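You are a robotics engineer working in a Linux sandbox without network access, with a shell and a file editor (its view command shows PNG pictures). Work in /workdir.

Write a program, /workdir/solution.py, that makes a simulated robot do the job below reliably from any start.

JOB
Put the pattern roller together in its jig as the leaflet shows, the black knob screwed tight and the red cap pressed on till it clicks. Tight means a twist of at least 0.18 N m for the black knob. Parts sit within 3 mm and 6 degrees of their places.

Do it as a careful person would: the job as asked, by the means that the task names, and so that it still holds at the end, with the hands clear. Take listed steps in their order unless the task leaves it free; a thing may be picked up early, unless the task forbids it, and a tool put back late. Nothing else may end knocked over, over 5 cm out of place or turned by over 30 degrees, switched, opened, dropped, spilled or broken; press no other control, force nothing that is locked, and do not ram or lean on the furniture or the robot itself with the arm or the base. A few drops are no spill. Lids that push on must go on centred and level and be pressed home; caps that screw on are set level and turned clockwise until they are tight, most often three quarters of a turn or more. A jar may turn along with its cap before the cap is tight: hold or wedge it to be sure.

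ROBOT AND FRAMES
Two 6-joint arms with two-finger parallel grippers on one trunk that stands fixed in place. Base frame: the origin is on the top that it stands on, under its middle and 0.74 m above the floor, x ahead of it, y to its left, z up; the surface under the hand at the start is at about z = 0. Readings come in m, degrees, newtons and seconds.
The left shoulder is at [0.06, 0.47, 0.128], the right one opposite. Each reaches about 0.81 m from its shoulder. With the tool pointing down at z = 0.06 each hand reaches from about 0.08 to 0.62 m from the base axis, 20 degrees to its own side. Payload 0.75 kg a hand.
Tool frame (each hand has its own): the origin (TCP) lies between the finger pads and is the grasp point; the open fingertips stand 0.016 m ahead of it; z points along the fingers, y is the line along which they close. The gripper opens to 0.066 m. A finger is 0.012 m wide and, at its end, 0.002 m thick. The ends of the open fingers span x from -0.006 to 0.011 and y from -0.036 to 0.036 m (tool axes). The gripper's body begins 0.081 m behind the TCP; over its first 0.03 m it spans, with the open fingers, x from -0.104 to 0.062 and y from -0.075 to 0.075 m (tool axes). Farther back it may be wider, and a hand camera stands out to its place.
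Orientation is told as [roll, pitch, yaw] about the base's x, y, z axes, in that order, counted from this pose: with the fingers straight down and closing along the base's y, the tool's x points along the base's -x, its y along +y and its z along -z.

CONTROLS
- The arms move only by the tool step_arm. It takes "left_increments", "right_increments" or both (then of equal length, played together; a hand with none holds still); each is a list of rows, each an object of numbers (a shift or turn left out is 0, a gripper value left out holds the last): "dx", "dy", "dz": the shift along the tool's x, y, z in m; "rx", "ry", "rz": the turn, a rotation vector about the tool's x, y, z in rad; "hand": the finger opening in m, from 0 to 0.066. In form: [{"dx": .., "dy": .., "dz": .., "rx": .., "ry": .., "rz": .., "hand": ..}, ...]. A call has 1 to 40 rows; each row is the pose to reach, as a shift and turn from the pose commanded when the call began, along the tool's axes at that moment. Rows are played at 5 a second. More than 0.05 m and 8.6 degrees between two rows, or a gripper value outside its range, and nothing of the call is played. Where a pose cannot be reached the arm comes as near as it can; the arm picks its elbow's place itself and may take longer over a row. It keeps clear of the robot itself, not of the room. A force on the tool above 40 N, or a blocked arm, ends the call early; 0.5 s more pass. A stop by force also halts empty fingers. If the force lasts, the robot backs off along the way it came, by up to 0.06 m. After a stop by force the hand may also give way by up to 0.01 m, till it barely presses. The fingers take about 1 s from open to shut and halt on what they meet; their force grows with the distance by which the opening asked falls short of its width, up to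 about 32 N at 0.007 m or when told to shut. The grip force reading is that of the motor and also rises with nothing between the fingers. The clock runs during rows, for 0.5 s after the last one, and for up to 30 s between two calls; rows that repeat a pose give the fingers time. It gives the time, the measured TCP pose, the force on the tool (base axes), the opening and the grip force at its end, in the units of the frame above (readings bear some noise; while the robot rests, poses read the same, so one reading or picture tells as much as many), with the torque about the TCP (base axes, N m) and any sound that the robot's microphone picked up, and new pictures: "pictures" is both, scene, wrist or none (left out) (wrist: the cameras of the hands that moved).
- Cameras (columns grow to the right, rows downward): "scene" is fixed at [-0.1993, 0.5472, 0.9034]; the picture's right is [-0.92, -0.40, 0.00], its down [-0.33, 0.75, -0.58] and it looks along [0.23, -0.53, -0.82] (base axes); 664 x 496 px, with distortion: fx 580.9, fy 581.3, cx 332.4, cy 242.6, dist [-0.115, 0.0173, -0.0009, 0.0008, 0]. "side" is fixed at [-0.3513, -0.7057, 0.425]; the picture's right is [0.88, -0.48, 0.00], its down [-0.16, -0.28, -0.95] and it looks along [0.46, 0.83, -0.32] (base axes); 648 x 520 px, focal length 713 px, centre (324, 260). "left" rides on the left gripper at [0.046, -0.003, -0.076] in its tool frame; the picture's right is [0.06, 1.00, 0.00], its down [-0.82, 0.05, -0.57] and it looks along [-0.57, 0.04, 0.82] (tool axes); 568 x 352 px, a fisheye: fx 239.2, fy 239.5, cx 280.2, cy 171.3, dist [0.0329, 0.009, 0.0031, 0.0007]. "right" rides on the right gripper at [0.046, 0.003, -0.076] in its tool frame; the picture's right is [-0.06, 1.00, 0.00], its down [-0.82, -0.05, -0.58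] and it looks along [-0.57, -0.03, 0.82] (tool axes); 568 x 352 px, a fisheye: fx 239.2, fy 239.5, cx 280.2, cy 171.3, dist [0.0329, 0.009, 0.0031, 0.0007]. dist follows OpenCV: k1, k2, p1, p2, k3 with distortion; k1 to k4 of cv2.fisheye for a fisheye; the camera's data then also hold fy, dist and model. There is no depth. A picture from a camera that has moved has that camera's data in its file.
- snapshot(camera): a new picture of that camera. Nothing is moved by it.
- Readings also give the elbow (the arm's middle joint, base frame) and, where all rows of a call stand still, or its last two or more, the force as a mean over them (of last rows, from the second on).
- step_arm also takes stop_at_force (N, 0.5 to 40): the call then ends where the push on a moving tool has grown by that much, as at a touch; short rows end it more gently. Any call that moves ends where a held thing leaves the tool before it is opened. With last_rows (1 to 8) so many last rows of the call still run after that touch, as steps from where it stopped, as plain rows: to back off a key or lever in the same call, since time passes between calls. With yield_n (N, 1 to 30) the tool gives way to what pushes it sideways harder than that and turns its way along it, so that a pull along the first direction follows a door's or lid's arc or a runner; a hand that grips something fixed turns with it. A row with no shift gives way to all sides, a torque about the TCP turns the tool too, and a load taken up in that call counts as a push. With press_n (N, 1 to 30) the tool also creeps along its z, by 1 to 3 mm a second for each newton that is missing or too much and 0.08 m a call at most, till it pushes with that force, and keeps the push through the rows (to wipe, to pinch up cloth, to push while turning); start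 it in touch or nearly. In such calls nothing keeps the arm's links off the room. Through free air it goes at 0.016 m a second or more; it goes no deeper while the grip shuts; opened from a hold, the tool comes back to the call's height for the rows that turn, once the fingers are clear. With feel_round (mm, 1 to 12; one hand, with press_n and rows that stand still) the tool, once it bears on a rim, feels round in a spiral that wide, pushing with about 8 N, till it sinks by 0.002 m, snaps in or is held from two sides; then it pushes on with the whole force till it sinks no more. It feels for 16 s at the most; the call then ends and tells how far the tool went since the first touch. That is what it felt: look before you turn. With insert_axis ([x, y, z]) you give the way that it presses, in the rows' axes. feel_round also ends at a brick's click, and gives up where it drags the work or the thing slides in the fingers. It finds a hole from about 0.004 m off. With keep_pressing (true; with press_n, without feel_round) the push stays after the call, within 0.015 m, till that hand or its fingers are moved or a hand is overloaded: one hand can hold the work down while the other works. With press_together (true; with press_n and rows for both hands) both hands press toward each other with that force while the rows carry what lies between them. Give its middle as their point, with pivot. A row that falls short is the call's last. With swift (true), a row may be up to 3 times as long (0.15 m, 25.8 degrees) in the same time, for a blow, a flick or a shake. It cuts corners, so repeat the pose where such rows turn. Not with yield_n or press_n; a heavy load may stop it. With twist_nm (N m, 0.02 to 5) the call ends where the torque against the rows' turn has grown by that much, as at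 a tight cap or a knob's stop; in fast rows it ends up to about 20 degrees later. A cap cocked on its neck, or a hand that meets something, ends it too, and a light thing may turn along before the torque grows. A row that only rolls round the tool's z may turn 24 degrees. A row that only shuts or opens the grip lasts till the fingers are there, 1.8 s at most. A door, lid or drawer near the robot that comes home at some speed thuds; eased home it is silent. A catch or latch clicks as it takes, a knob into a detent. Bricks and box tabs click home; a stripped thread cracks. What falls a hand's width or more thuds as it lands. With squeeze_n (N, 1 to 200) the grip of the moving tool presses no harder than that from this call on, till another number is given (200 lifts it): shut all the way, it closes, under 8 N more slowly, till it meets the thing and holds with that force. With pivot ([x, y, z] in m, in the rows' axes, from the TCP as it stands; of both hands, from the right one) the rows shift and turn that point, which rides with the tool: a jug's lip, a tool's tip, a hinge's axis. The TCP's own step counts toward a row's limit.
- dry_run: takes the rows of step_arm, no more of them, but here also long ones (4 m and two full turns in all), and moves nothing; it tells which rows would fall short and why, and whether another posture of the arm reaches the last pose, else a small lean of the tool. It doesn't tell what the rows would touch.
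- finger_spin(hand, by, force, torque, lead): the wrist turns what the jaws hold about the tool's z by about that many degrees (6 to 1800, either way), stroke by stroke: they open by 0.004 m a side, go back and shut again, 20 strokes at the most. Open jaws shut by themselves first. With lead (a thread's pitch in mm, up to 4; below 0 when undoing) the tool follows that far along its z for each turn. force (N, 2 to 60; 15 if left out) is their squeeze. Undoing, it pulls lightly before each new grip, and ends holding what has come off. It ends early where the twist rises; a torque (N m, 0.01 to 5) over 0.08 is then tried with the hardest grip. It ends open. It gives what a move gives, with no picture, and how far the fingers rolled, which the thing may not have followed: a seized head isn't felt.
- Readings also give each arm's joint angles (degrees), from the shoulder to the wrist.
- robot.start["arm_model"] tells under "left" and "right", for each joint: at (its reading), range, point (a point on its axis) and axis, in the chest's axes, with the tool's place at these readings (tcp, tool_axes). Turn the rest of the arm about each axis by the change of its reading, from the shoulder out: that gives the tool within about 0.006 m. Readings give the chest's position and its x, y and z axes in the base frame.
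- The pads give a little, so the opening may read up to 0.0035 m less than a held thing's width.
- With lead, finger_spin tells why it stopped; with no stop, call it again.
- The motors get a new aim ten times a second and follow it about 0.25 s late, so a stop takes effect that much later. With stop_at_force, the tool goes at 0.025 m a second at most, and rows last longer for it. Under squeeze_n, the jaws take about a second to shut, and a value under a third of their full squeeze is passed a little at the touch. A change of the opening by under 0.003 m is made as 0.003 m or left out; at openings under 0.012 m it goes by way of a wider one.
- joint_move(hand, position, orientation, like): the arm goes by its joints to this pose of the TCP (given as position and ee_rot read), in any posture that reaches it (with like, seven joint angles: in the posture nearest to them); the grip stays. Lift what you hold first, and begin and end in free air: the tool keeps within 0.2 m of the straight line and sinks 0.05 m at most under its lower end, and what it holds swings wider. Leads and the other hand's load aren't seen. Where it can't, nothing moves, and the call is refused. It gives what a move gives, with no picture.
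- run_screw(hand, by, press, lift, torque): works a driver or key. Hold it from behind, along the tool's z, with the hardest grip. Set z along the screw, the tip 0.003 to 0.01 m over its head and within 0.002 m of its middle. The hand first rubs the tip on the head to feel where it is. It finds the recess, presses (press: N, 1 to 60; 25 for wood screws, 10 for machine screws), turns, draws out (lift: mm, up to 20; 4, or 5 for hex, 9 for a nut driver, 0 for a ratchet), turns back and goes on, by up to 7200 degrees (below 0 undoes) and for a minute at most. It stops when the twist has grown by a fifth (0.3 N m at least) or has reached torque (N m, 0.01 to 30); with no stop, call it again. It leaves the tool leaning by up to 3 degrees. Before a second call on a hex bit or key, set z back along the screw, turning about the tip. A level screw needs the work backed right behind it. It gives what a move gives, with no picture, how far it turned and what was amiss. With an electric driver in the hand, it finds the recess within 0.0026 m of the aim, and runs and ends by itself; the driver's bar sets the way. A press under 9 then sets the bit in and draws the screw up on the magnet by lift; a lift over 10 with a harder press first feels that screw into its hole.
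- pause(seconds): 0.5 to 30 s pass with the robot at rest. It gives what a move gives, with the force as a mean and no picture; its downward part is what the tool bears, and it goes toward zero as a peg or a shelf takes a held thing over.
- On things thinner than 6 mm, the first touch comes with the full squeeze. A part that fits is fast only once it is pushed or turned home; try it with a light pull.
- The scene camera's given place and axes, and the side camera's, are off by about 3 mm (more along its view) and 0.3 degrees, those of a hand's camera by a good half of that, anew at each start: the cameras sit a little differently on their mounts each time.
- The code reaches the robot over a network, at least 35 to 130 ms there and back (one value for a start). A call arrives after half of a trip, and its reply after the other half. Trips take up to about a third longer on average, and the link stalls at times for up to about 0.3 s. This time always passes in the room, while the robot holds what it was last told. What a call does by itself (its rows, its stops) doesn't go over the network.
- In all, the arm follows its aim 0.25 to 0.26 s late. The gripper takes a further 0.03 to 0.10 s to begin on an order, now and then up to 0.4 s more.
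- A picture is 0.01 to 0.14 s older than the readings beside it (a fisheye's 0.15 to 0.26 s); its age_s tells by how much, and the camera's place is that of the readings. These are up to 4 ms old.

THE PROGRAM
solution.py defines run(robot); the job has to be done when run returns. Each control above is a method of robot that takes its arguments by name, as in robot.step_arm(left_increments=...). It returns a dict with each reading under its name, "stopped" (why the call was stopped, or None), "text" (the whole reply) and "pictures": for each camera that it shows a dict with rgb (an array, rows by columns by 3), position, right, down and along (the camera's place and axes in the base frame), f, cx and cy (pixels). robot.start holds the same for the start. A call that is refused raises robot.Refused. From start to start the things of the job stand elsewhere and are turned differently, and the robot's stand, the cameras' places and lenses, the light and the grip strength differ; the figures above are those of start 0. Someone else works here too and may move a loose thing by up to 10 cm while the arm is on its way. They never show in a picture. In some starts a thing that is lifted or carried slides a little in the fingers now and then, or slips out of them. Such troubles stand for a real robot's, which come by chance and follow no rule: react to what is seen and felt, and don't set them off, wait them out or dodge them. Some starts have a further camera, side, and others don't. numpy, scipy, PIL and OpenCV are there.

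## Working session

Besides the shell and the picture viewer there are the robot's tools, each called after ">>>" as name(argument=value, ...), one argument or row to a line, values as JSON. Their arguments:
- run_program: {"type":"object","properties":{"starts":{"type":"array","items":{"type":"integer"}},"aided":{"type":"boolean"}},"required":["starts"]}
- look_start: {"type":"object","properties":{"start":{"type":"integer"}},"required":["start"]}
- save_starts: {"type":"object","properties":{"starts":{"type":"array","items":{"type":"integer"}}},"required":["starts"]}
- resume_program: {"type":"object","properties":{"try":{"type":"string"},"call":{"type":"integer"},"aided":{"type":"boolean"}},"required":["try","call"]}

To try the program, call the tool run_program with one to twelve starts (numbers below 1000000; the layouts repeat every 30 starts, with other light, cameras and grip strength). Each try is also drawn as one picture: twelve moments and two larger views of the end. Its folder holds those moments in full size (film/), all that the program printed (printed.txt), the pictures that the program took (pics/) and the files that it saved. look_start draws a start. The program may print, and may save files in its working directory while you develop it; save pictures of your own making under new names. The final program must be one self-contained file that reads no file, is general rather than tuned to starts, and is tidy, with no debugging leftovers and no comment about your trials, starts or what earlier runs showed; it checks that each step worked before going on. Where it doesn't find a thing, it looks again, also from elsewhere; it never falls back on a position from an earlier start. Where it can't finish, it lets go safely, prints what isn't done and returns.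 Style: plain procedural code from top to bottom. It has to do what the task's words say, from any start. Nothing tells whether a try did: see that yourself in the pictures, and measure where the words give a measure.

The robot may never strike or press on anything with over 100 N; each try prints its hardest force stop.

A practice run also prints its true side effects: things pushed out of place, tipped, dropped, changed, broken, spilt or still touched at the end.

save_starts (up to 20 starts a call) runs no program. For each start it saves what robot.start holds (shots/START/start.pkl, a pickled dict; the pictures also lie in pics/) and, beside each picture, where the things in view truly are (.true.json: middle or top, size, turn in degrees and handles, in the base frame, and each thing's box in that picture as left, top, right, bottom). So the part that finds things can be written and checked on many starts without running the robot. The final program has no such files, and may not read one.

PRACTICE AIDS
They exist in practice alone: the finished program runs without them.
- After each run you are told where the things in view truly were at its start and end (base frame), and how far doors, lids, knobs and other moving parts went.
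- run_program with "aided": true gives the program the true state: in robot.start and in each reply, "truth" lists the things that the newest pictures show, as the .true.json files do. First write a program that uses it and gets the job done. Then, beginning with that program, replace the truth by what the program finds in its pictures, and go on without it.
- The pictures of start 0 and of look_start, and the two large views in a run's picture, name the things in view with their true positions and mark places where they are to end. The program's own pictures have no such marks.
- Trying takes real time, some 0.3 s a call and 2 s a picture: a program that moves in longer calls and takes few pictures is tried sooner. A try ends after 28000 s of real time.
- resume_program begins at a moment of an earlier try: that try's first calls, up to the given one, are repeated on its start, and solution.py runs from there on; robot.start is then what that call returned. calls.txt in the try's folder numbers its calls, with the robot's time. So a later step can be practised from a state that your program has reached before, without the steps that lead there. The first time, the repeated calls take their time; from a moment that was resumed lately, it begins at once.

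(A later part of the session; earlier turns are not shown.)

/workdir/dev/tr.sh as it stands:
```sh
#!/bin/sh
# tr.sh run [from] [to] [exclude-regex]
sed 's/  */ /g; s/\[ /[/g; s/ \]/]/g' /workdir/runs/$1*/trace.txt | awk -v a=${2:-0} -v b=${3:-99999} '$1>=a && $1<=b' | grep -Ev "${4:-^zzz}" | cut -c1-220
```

```bash
cd /workdir && sh dev/tr.sh 029_start1 23 62 " jig |mv r c|dry" | cut -c1-200; echo; sh dev/tr.sh 029_start1 147 254 " jig | mv " | cut -c1-260 | head -70
```

```text
23 mv r F [138.9 -168. 159.8] miss [0.1 -0.3 -0.3] 0.2 F [0.5, 0.5, -4.1] 
23 PRINT DROPPED core [([0.125, -0.19, 0.017], 29.0, 90)]
25 mv r F [110. -180. 180.] miss [0.7 1.2 -1.1] 0.3 F [-1.9, -5.0, -2.0] 
25 survey 19 [('red cap', [98, -179, 9], 1.0), ('knob', [88, -258, 8], 0.93), ('core*', [129, -191, 5], 0.99), ('ink roller', [153, -226, 5], 0.87), ('side plate', [29, -210, 15], 0.86), ('side plate'
26 righting (35, -46, array([223.1, -222.5, 32. , -89. , -15.7, 15.7]))
27 mv r F [138.7 -181.3 79.9] miss [1.4 1.2 -1.2] 0.2 F [0.0, 0.8, 2.3] 
27 part True 0.91/50 [129.3 -190.1 6. 1.5 3.9 134.]
28 mv r F [138.8 -180.8 50.5] miss [0.2 -0.8 0.4] 0.1 F [0.6, 0.8, 3.1] 
28 part True 0.85/47 [129.5 -189.9 6.8 1.1 2.9 134.]
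29 mv r F [139.2 -180.9 42.7] miss [0.3 -0.5 0.5] 0.3 F [0.0, 0.1, 1.5] 
30 mv r F [139.2 -180.9 28.2] miss [0.3 0.5 -0.6] 0.1 F [-0.5, 0.6, 2.4] 
31 mv r F [139.2 -180.9 25.7] miss [0.2 0.1 0.1] 0.2 F [0.6, 0.6, 2.5] 
33 mv r F [139.2 -181.3 60.] miss [-0.3 0.9 -1.8] 0.5 F [-1.3, -0.2, -2.9] foot [-0.9 -219.2 41.5 1.4 3.5 133.9]
33 load True ['0.81/25', '0.79/60'] [-3.5 -0.2 4.6] up [37.2 0.4] yaw 89.9 gap 0.0168
35 mv r F [217.7 -207.9 65.6] miss [-1. -0.7 -0.2] 0.7 F [-0.4, 1.5, 1.4] 
36 mv r F [217.7 -207.9 65.6] miss [-0.1 -0.7 -0.6] 0.1 F [0.0, -4.8, 0.5] 
47 mv r F [218.2 -208.7 170.1] miss [0.2 0.3 -0.6] 0.1 F [-0.2, 0.0, -3.3] 
49 mv r F [218.4 -208.4 169.5] miss [-0.7 -1.8 -0.7] 0.8 F [-3.5, -4.0, -1.7] 
50 mv r F [110. -180. 180.] miss [0.7 -0.6 0.1] 0.4 F [0.6, -4.8, -2.3] 
50 survey 9 [('red cap', [99, -178, 8], 1.0), ('knob', [89, -258, 8], 0.91), ('ink roller', [154, -226, 4], 0.89), ('side plate', [30, -209, 14], 0.86), ('core', [223, -214, 0], 0.7), ('core*', [121, 
51 mv r F [100. -240. 180.] miss [0.1 -0.1 3.5] 1.0 F [-0.1, 5.0, 1.8] 
51 survey 15 [('red cap', [99, -178, 8], 0.96), ('side plate', [30, -209, 16], 0.89), ('ink roller', [154, -224, 5], 0.87), ('grip', [145, -290, 7], 0.79), ('knob', [88, -257, 9], 0.77), ('core*', [28
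52 mv r F [0. -190. 180.] miss [0.5 1.6 -1.3] 0.5 F [2.3, -2.9, -1.3] 
52 survey 7 [('side plate', [30, -208, 15], 0.99), ('red cap', [98, -177, 8], 0.97), ('ink roller', [155, -224, 5], 0.92), ('grip', [147, -289, 6], 0.88), ('knob', [88, -256, 8], 0.85), ('side plate',
53 mv r F [0. -280. 180.] miss [0.2 -1.5 0.1] 0.4 F [-0.3, -3.5, -2.3] 
53 survey 8 [('side plate', [29, -208, 15], 0.98), ('red cap', [98, -177, 6], 0.94), ('knob', [88, -257, 9], 0.92), ('grip', [147, -289, 6], 0.88), ('side plate', [27, -224, 15], 0.56), ('core*', [28,
54 mv r F [200. -270. 180.] miss [-0.1 -0.1 -0.7] 0.4 F [-1.8, -3.8, -1.4] 
54 survey 25 [('grip', [144, -290, 7], 0.96), ('knob', [88, -258, 9], 0.87), ('ink roller', [152, -224, 4], 0.86), ('core', [222, -215, -1], 0.81), ('core*', [324, -125, 9], 0.72)]
55 plan {'pitch': -17.0, 'swing': 20.457, 'gap': 0.03, 'yaw': 0.0} [29.6 -9.3]
56 mv r F [251.9 -224.9 117.9] miss [-0.3 -0.3 -1.3] 0.6 F [-0.7, 1.4, 2.6] 
56 part True 0.79/85 [221. -215.2 -0.9 -0. -0. 19.4]
57 mv r F [221.4 -216.2 86.7] miss [-0.8 0.6 1.4] 0.6 F [0.9, 0.6, 2.2] 
57 part True 0.85/95 [220.8 -215.5 -0.9 0. -0. 19.8]
58 mv r F [221.2 -216.7 77.5] miss [0.7 0.3 0.2] 0.4 F [0.0, 0.4, 3.4] 
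59 mv r F [221.2 -216.7 55.] miss [-0.2 1.1 0.2] 0.7 F [0.2, 1.3, 3.4] 
60 mv r F [221.2 -216.7 52.5] miss [0.4 -0.1 -1.1] 0.3 F [1.6, 1.0, 1.1] 
61 mv r F [221.2 -216.7 52.5] miss [0.2 -0.3 -0.] 0.1 F [-0.2, 0.4, -2.8] 

147 PRINT DROPPED grip [([0.11, -0.233, 0.022], -177.0, 90)]
149 survey 19 [('red cap', [98, -180, 9], 1.0), ('knob', [86, -259, 8], 0.91), ('ink roller', [153, -228, 4], 0.89), ('side plate', [29, -210, 15], 0.89), ('grip*', [114, -234, 5], 0.9), ('side plate', [26, -231, 15], 0.
149 righting None
150 survey 24 [('red cap', [98, -180, 8], 0.96), ('ink roller', [153, -227, 4], 0.85), ('side plate', [29, -210, 16], 0.83), ('knob', [86, -259, 9], 0.82), ('grip*', [114, -234, 3], 0.78)]
150 righting None
151 survey 21 [('side plate', [29, -210, 14], 0.99), ('red cap', [97, -179, 7], 0.94), ('ink roller', [154, -227, 4], 0.93), ('knob', [86, -258, 8], 0.79), ('side plate', [27, -225, 14], 0.72), ('grip*', [116, -235, 3], 
151 righting None
152 survey 16 [('side plate', [29, -211, 14], 0.98), ('red cap', [98, -180, 6], 0.97), ('knob', [86, -259, 8], 0.94)]
153 survey 47 [('ink roller', [150, -226, 5], 0.89), ('knob', [85, -259, 7], 0.79), ('grip*', [107, -229, -1], 0.84)]
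153 righting None
154 survey 6 []
155 survey 8 []
157 survey 20 [('orange ring', [49, 292, 7], 0.93), ('red ring', [46, 207, 7], 0.9), ('teal ring', [144, 290, 7], 0.83)]
158 survey 25 [('red ring', [46, 207, 7], 0.84), ('orange ring', [49, 292, 6], 0.81), ('teal ring', [142, 290, 9], 0.81)]
159 survey 18 [('teal ring', [144, 290, 6], 0.94), ('collar', [72, 351, 10], 0.88), ('red ring', [47, 206, 7], 0.87), ('collar', [121, 350, 10], 0.8), ('orange ring', [49, 291, 7], 0.65)]
160 survey 38 [('orange ring', [48, 293, 6], 0.91), ('collar', [124, 352, 7], 0.89), ('collar', [74, 353, 8], 0.82), ('teal ring', [144, 291, 6], 0.79)]
161 survey 5 []
162 survey 7 [('grip', [354, 197, 2], 0.61), ('red cap', [357, 100, 8], 0.5)]
164 survey 19 [('red cap', [98, -180, 9], 1.0), ('knob', [85, -260, 8], 0.91), ('ink roller', [152, -229, 4], 0.9), ('side plate', [28, -210, 15], 0.87), ('grip*', [114, -234, 7], 0.88), ('side plate', [23, -251, 15], 0.
164 righting None
165 survey 23 [('red cap', [98, -180, 8], 0.98), ('ink roller', [153, -227, 4], 0.91), ('side plate', [29, -210, 16], 0.87), ('knob', [86, -259, 10], 0.84), ('grip*', [114, -234, 4], 0.86)]
165 righting None
166 survey 21 [('side plate', [29, -210, 14], 0.99), ('red cap', [97, -179, 7], 0.94), ('ink roller', [154, -228, 4], 0.93), ('knob', [86, -259, 8], 0.85), ('side plate', [27, -226, 14], 0.72), ('grip*', [115, -235, 4], 
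166 righting None
167 survey 16 [('side plate', [29, -210, 14], 0.97), ('red cap', [97, -180, 6], 0.96), ('knob', [86, -259, 7], 0.92)]
168 survey 47 [('ink roller', [150, -226, 5], 0.87), ('knob', [85, -259, 8], 0.76), ('grip*', [107, -230, -1], 0.82)]
168 righting None
169 survey 7 []
170 survey 8 []
172 survey 19 [('orange ring', [48, 292, 6], 0.95), ('red ring', [47, 207, 7], 0.87), ('teal ring', [144, 290, 6], 0.84)]
173 survey 30 [('red ring', [46, 206, 7], 0.87), ('orange ring', [48, 291, 6], 0.84), ('teal ring', [142, 289, 7], 0.78)]
174 survey 18 [('teal ring', [143, 290, 6], 0.96), ('collar', [71, 351, 11], 0.88), ('red ring', [47, 206, 6], 0.84), ('collar', [121, 350, 10], 0.82), ('orange ring', [48, 291, 7], 0.7)]
175 survey 33 [('orange ring', [48, 293, 7], 0.95), ('collar', [123, 352, 7], 0.91), ('teal ring', [144, 291, 6], 0.84), ('collar', [74, 353, 9], 0.8)]
176 survey 6 []
177 survey 9 [('grip', [355, 198, 1], 0.64)]
178 dry every row is in reach
178 plan {'pitch': -10.0, 'swing': 0.0, 'gap': 0.04, 'yaw': 0.023} [26.2 16.6]
179 part False 0.36/64 [355.8 195.9 1.5 0.3 0. 0.]
179 PRINT SETBACK grip it is not where it was seen
183 survey 22 [('red cap', [98, -180, 9], 1.0), ('knob', [86, -259, 8], 0.89), ('ink roller', [152, -229, 3], 0.88), ('side plate', [28, -210, 15], 0.84), ('grip*', [114, -235, 6], 0.87), ('side plate', [24, -251, 16], 0
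183 righting None
184 survey 23 [('red cap', [98, -180, 7], 0.98), ('ink roller', [152, -227, 4], 0.91), ('knob', [86, -259, 9], 0.83), ('side plate', [29, -210, 16], 0.8), ('grip*', [114, -234, 5], 0.77)]
184 righting None
185 survey 22 [('side plate', [29, -210, 14], 0.99), ('red cap', [98, -180, 7], 0.98), ('ink roller', [155, -228, 4], 0.92), ('knob', [86, -259, 9], 0.75), ('side plate', [27, -226, 15], 0.72), ('grip*', [118, -234, 1], 
185 righting None
186 survey 16 [('side plate', [29, -210, 14], 0.98), ('red cap', [98, -180, 7], 0.96), ('knob', [86, -259, 7], 0.94)]
187 survey 47 [('ink roller', [150, -226, 5], 0.88), ('knob', [85, -259, 8], 0.81), ('grip*', [111, -234, 2], 0.65)]
188 survey 6 []
189 survey 9 []
191 survey 22 [('orange ring', [49, 290, 8], 0.96), ('teal ring', [144, 288, 7], 0.93), ('red ring', [47, 205, 8], 0.9)]
192 survey 35 [('red ring', [46, 205, 7], 0.87), ('orange ring', [48, 290, 6], 0.83), ('teal ring', [142, 288, 8], 0.79)]
193 survey 20 [('teal ring', [143, 288, 7], 0.95), ('collar', [71, 349, 12], 0.89), ('red ring', [46, 203, 7], 0.88), ('collar', [121, 348, 10], 0.84), ('orange ring', [48, 289, 8], 0.73)]
194 survey 41 [('orange ring', [49, 290, 6], 0.93), ('collar', [124, 350, 6], 0.9), ('collar', [75, 351, 8], 0.83), ('teal ring', [145, 288, 7], 0.8)]
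195 survey 8 []
196 survey 15 []
198 survey 22 [('red cap', [98, -180, 9], 1.0), ('ink roller', [153, -228, 4], 0.91), ('knob', [86, -259, 8], 0.9), ('grip*', [114, -234, 6], 0.91), ('side plate', [29, -210, 15], 0.8), ('side plate', [26, -231, 14], 0.6
198 righting None
199 survey 24 [('red cap', [98, -180, 8], 0.97), ('ink roller', [152, -227, 5], 0.92), ('knob', [86, -259, 9], 0.83), ('side plate', [29, -211, 16], 0.82), ('grip*', [114, -234, 3], 0.81)]
199 righting None
200 survey 21 [('side plate', [29, -210, 14], 0.99), ('red cap', [97, -179, 8], 0.98), ('ink roller', [155, -227, 4], 0.92), ('knob', [86, -259, 8], 0.82), ('side plate', [27, -225, 15], 0.7), ('grip*', [116, -235, 3], 0
200 righting None
201 survey 16 [('side plate', [29, -210, 14], 0.98), ('red cap', [98, -180, 6], 0.95), ('knob', [86, -259, 8], 0.94)]
202 survey 46 [('ink roller', [150, -227, 5], 0.87), ('knob', [86, -259, 9], 0.78), ('grip*', [112, -235, 7], 0.61)]
202 righting None
203 survey 7 []
204 survey 9 []
206 survey 22 [('orange ring', [49, 290, 7], 0.94), ('teal ring', [144, 288, 7], 0.91), ('red ring', [47, 204, 7], 0.89)]
207 survey 35 [('teal ring', [142, 288, 8], 0.91), ('orange ring', [48, 290, 6], 0.84), ('red ring', [46, 205, 8], 0.84)]
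208 survey 20 [('teal ring', [144, 288, 6], 0.97), ('collar', [71, 350, 10], 0.91), ('red ring', [46, 204, 7], 0.89), ('collar', [121, 349, 9], 0.83), ('orange ring', [48, 289, 7], 0.69)]
209 survey 53 [('orange ring', [49, 291, 7], 0.93), ('collar', [124, 350, 7], 0.9), ('teal ring', [145, 289, 7], 0.83), ('collar', [75, 352, 8], 0.8)]
```

```bash
cd /workdir && sh dev/tr.sh 029_start2 21 111 " jig | mv " | cut -c1-230 | head -70
```

```text
21 PRINT DROPPED core [([0.161, -0.105, 0.016], 81.0, 106)]
23 survey 29 [('grip', [121, -277, 6], 1.0), ('red cap', [79, -163, 8], 0.95), ('ink roller', [133, -212, 4], 0.85), ('knob', [66, -242, 8], 0.83), ('core*', [173, -96, -13], 0.9), ('side plate', [10, -191, 16], 0.7), ('
23 righting None
24 survey 31 [('red cap', [79, -162, 7], 0.95), ('ink roller', [132, -210, 4], 0.93), ('grip', [122, -277, 7], 0.93), ('knob', [66, -241, 10], 0.72), ('side plate', [9, -191, 16], 0.72), ('core*', [172, -95, -6], 0.76), 
24 righting None
25 survey 33 [('side plate', [10, -191, 15], 1.0), ('ink roller', [136, -210, 4], 0.92), ('grip', [124, -276, 6], 0.9), ('red cap', [79, -162, 10], 0.89), ('knob', [67, -241, 7], 0.84), ('side plate', [13, -174, 16], 0.5
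26 survey 22 [('side plate', [10, -191, 16], 0.94), ('red cap', [80, -162, 6], 0.93), ('grip', [123, -274, 7], 0.87), ('knob', [67, -240, 7], 0.86), ('side plate', [6, -216, 17], 0.51), ('core*', [28, -133, 3], 0.5)]
27 survey 63 [('grip', [120, -275, 6], 0.88), ('ink roller', [130, -210, 6], 0.84), ('knob', [66, -241, 9], 0.81), ('core*', [319, -118, 14], 0.62), ('core*', [164, -113, 4], 0.56)]
28 survey 6 [('core*', [170, -108, -4], 0.98)]
28 righting None
29 survey 10 [('red cap', [80, -162, 7], 0.9), ('core*', [163, -104, -10], 0.97), ('core*', [312, -76, 7], 0.68), ('core', [170, -128, -1], 0.5)]
29 righting None
35 survey 16 [('orange ring', [50, 296, 8], 0.98), ('blue ring', [146, 211, 7], 0.95), ('red ring', [50, 211, 8], 0.88), ('teal ring', [145, 296, 7], 0.87), ('core*', [112, 92, 32], 0.58)]
36 survey 32 [('blue ring', [143, 212, 9], 0.91), ('teal ring', [144, 296, 7], 0.83), ('red ring', [49, 212, 8], 0.82)]
37 survey 21 [('teal ring', [143, 298, 8], 0.95), ('collar', [71, 357, 11], 0.93), ('collar', [120, 358, 11], 0.91), ('red ring', [49, 213, 9], 0.84), ('orange ring', [49, 297, 7], 0.72)]
38 survey 18 [('orange ring', [51, 295, 7], 0.95), ('collar', [125, 356, 7], 0.94), ('blue ring', [147, 210, 8], 0.86), ('teal ring', [146, 295, 7], 0.82), ('collar', [75, 356, 7], 0.79), ('core*', [320, 114, 12], 0.63)]
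39 survey 3 [('core*', [114, -6, 31], 0.94)]
39 righting None
40 survey 9 [('core*', [129, -3, 31], 0.76)]
40 righting None
42 survey 29 [('red cap', [80, -163, 9], 0.93), ('knob', [66, -242, 8], 0.86), ('ink roller', [133, -212, 3], 0.82), ('core*', [173, -98, -13], 0.9), ('side plate', [10, -191, 16], 0.68), ('core*', [122, -29, 31], 0.54),
42 righting None
43 survey 31 [('red cap', [79, -162, 7], 0.95), ('ink roller', [133, -210, 4], 0.89), ('grip', [122, -276, 7], 0.87), ('knob', [66, -241, 10], 0.77), ('side plate', [10, -191, 16], 0.71), ('core*', [169, -109, -1], 0.71)
43 righting None
44 survey 31 [('side plate', [10, -191, 15], 0.98), ('red cap', [79, -163, 10], 0.93), ('grip', [124, -276, 7], 0.9), ('ink roller', [136, -211, 4], 0.9), ('knob', [68, -241, 7], 0.87), ('side plate', [7, -211, 15], 0.56
45 dry every row is in reach
45 righting (35, -9, array([207.1, -237.5, 32. , -20.5, -116.4, 116.4]))
46 part True 0.55/30 [-5.9 -233.3 8.1 -0.1 -1.3 171.]
47 part True 0.58/32 [-5.8 -232.9 8.9 -0.4 -4.6 170.7]
53 PRINT SETBACK core the fingers did not close on it
56 survey 29 [('grip', [122, -276, 6], 0.99), ('red cap', [80, -162, 7], 0.93), ('knob', [66, -241, 7], 0.86), ('ink roller', [133, -211, 3], 0.79), ('core*', [173, -94, -10], 0.84), ('side plate', [10, -190, 15], 0.67),
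56 righting None
57 survey 32 [('red cap', [79, -162, 6], 0.95), ('grip', [122, -275, 6], 0.92), ('ink roller', [133, -209, 4], 0.88), ('knob', [66, -240, 10], 0.75), ('side plate', [10, -191, 16], 0.69), ('core*', [168, -111, 3], 0.68)]
58 survey 34 [('side plate', [10, -190, 15], 0.96), ('ink roller', [135, -210, 4], 0.93), ('grip', [123, -275, 6], 0.9), ('red cap', [79, -162, 10], 0.89), ('knob', [67, -240, 7], 0.83), ('side plate', [13, -174, 15], 0.
59 survey 22 [('red cap', [79, -161, 6], 0.95), ('side plate', [10, -190, 16], 0.92), ('grip', [122, -274, 6], 0.88), ('knob', [67, -240, 7], 0.86), ('side plate', [5, -216, 17], 0.53), ('core*', [11, -236, 12], 0.53)]
60 survey 64 [('collar', [108, -181, 6], 0.89), ('knob', [66, -242, 9], 0.86), ('grip', [120, -276, 6], 0.85), ('core*', [319, -118, 14], 0.67), ('core', [172, -133, 9], 0.5), ('core*', [165, -117, 10], 0.58)]
61 survey 6 [('core*', [171, -107, -8], 0.98), ('core*', [170, -100, -2], 0.64)]
61 righting None
62 survey 12 [('red cap', [80, -162, 7], 0.95), ('core*', [162, -104, -12], 0.97), ('side plate', [103, -88, 14], 0.51), ('core*', [312, -76, 8], 0.57)]
62 righting None
64 survey 17 [('orange ring', [50, 296, 8], 0.97), ('red ring', [50, 211, 8], 0.94), ('blue ring', [145, 211, 7], 0.92), ('teal ring', [145, 296, 7], 0.82), ('core*', [127, 91, 28], 0.51)]
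65 survey 34 [('blue ring', [144, 213, 8], 0.89), ('red ring', [49, 212, 8], 0.87), ('teal ring', [144, 297, 8], 0.87)]
66 survey 21 [('teal ring', [144, 298, 8], 0.96), ('collar', [121, 358, 11], 0.92), ('collar', [71, 357, 11], 0.9), ('red ring', [50, 213, 8], 0.89), ('orange ring', [49, 297, 7], 0.71)]
67 survey 22 [('orange ring', [51, 295, 8], 0.97), ('collar', [125, 356, 8], 0.95), ('blue ring', [147, 211, 8], 0.94), ('teal ring', [146, 295, 7], 0.83), ('collar', [75, 356, 7], 0.79), ('core*', [318, 113, 11], 0.66)]
68 survey 3 [('core*', [113, -7, 29], 0.96)]
68 righting None
69 survey 8 [('core*', [132, -7, 27], 0.67), ('core*', [295, -47, 13], 0.63)]
71 survey 28 [('grip', [122, -276, 6], 0.98), ('red cap', [80, -162, 8], 0.91), ('knob', [66, -241, 6], 0.9), ('ink roller', [133, -211, 3], 0.81), ('side plate', [10, -190, 15], 0.7), ('core*', [172, -101, -10], 0.79)]
71 righting None
72 survey 30 [('red cap', [79, -162, 6], 0.93), ('grip', [121, -276, 7], 0.91), ('ink roller', [133, -210, 4], 0.89), ('knob', [66, -241, 10], 0.74), ('side plate', [10, -191, 16], 0.7), ('core*', [173, -95, -7], 0.77), 
72 righting None
73 survey 32 [('side plate', [10, -190, 15], 0.95), ('ink roller', [135, -210, 4], 0.91), ('grip', [123, -275, 6], 0.9), ('red cap', [79, -162, 10], 0.87), ('knob', [67, -240, 7], 0.84), ('core*', [-4, -215, 1], 0.68), (
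73 righting None
74 survey 21 [('side plate', [9, -191, 16], 0.95), ('red cap', [79, -161, 6], 0.93), ('grip', [122, -274, 7], 0.85), ('knob', [66, -240, 7], 0.84), ('side plate', [5, -216, 17], 0.53), ('core*', [11, -137, 12], 0.51)]
74 righting None
75 survey 63 [('knob', [66, -241, 9], 0.92), ('collar', [108, -181, 6], 0.89), ('grip', [120, -275, 7], 0.83), ('core*', [166, -117, 11], 0.58), ('core*', [321, -120, 13], 0.58)]
75 righting None
76 survey 6 [('core*', [171, -108, -7], 0.99), ('core*', [172, -100, -11], 0.63)]
76 righting None
77 survey 11 [('red cap', [80, -162, 7], 0.94), ('core*', [163, -103, -10], 0.96), ('side plate', [103, -88, 16], 0.51), ('side plate', [84, -85, 16], 0.5), ('core*', [312, -75, 7], 0.54)]
77 righting None
79 survey 17 [('orange ring', [50, 296, 8], 0.99), ('blue ring', [146, 211, 7], 0.93), ('red ring', [50, 211, 8], 0.93), ('teal ring', [145, 296, 9], 0.8)]
80 survey 35 [('blue ring', [144, 212, 8], 0.96), ('red ring', [49, 212, 8], 0.86), ('teal ring', [142, 297, 9], 0.86), ('core*', [110, 49, 32], 0.55)]
81 dry every row is in reach
81 righting (30, 180, array([15.1, 93.5, 32. , 20.5, -116.4, -116.4]))
83 part False 0.46/22 [109.9 48.7 32.4 -1.3 -0. -0.2]
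83 PRINT SETBACK core it is not where it was seen
88 survey 29 [('grip', [122, -276, 6], 0.98), ('ink roller', [133, -211, 3], 0.9), ('red cap', [80, -162, 7], 0.9), ('knob', [66, -241, 7], 0.86), ('core*', [174, -96, -15], 0.87), ('side plate', [10, -190, 15], 0.71)]
88 righting None
89 survey 30 [('red cap', [79, -162, 6], 0.95), ('ink roller', [133, -210, 4], 0.9), ('grip', [121, -276, 6], 0.85), ('knob', [66, -241, 9], 0.78), ('side plate', [10, -191, 16], 0.71), ('core*', [169, -110, 0], 0.67)]
```

```bash
cd /workdir && python dev/ov.py 029_start2 3 1.4 23:core 28:core 39:core 46:core 47:core 29:core && cp dev/a.png dev/b.png && python dev/ov.py 029_start1 3 1.4 25:core 27:core 33:core 47 149:grip 227:ink && python -c "
import cv2,numpy as np
a=cv2.imread('/workdir/dev/a.png');b=cv2.imread('/workdir/dev/b.png');cv2.imwrite('/workdir/dev/a.png',cv2.resize(np.vstack([b,a]),None,fx=.8,fy=.8,interpolation=cv2.INTER_AREA))"
```

```text
(no output)
```

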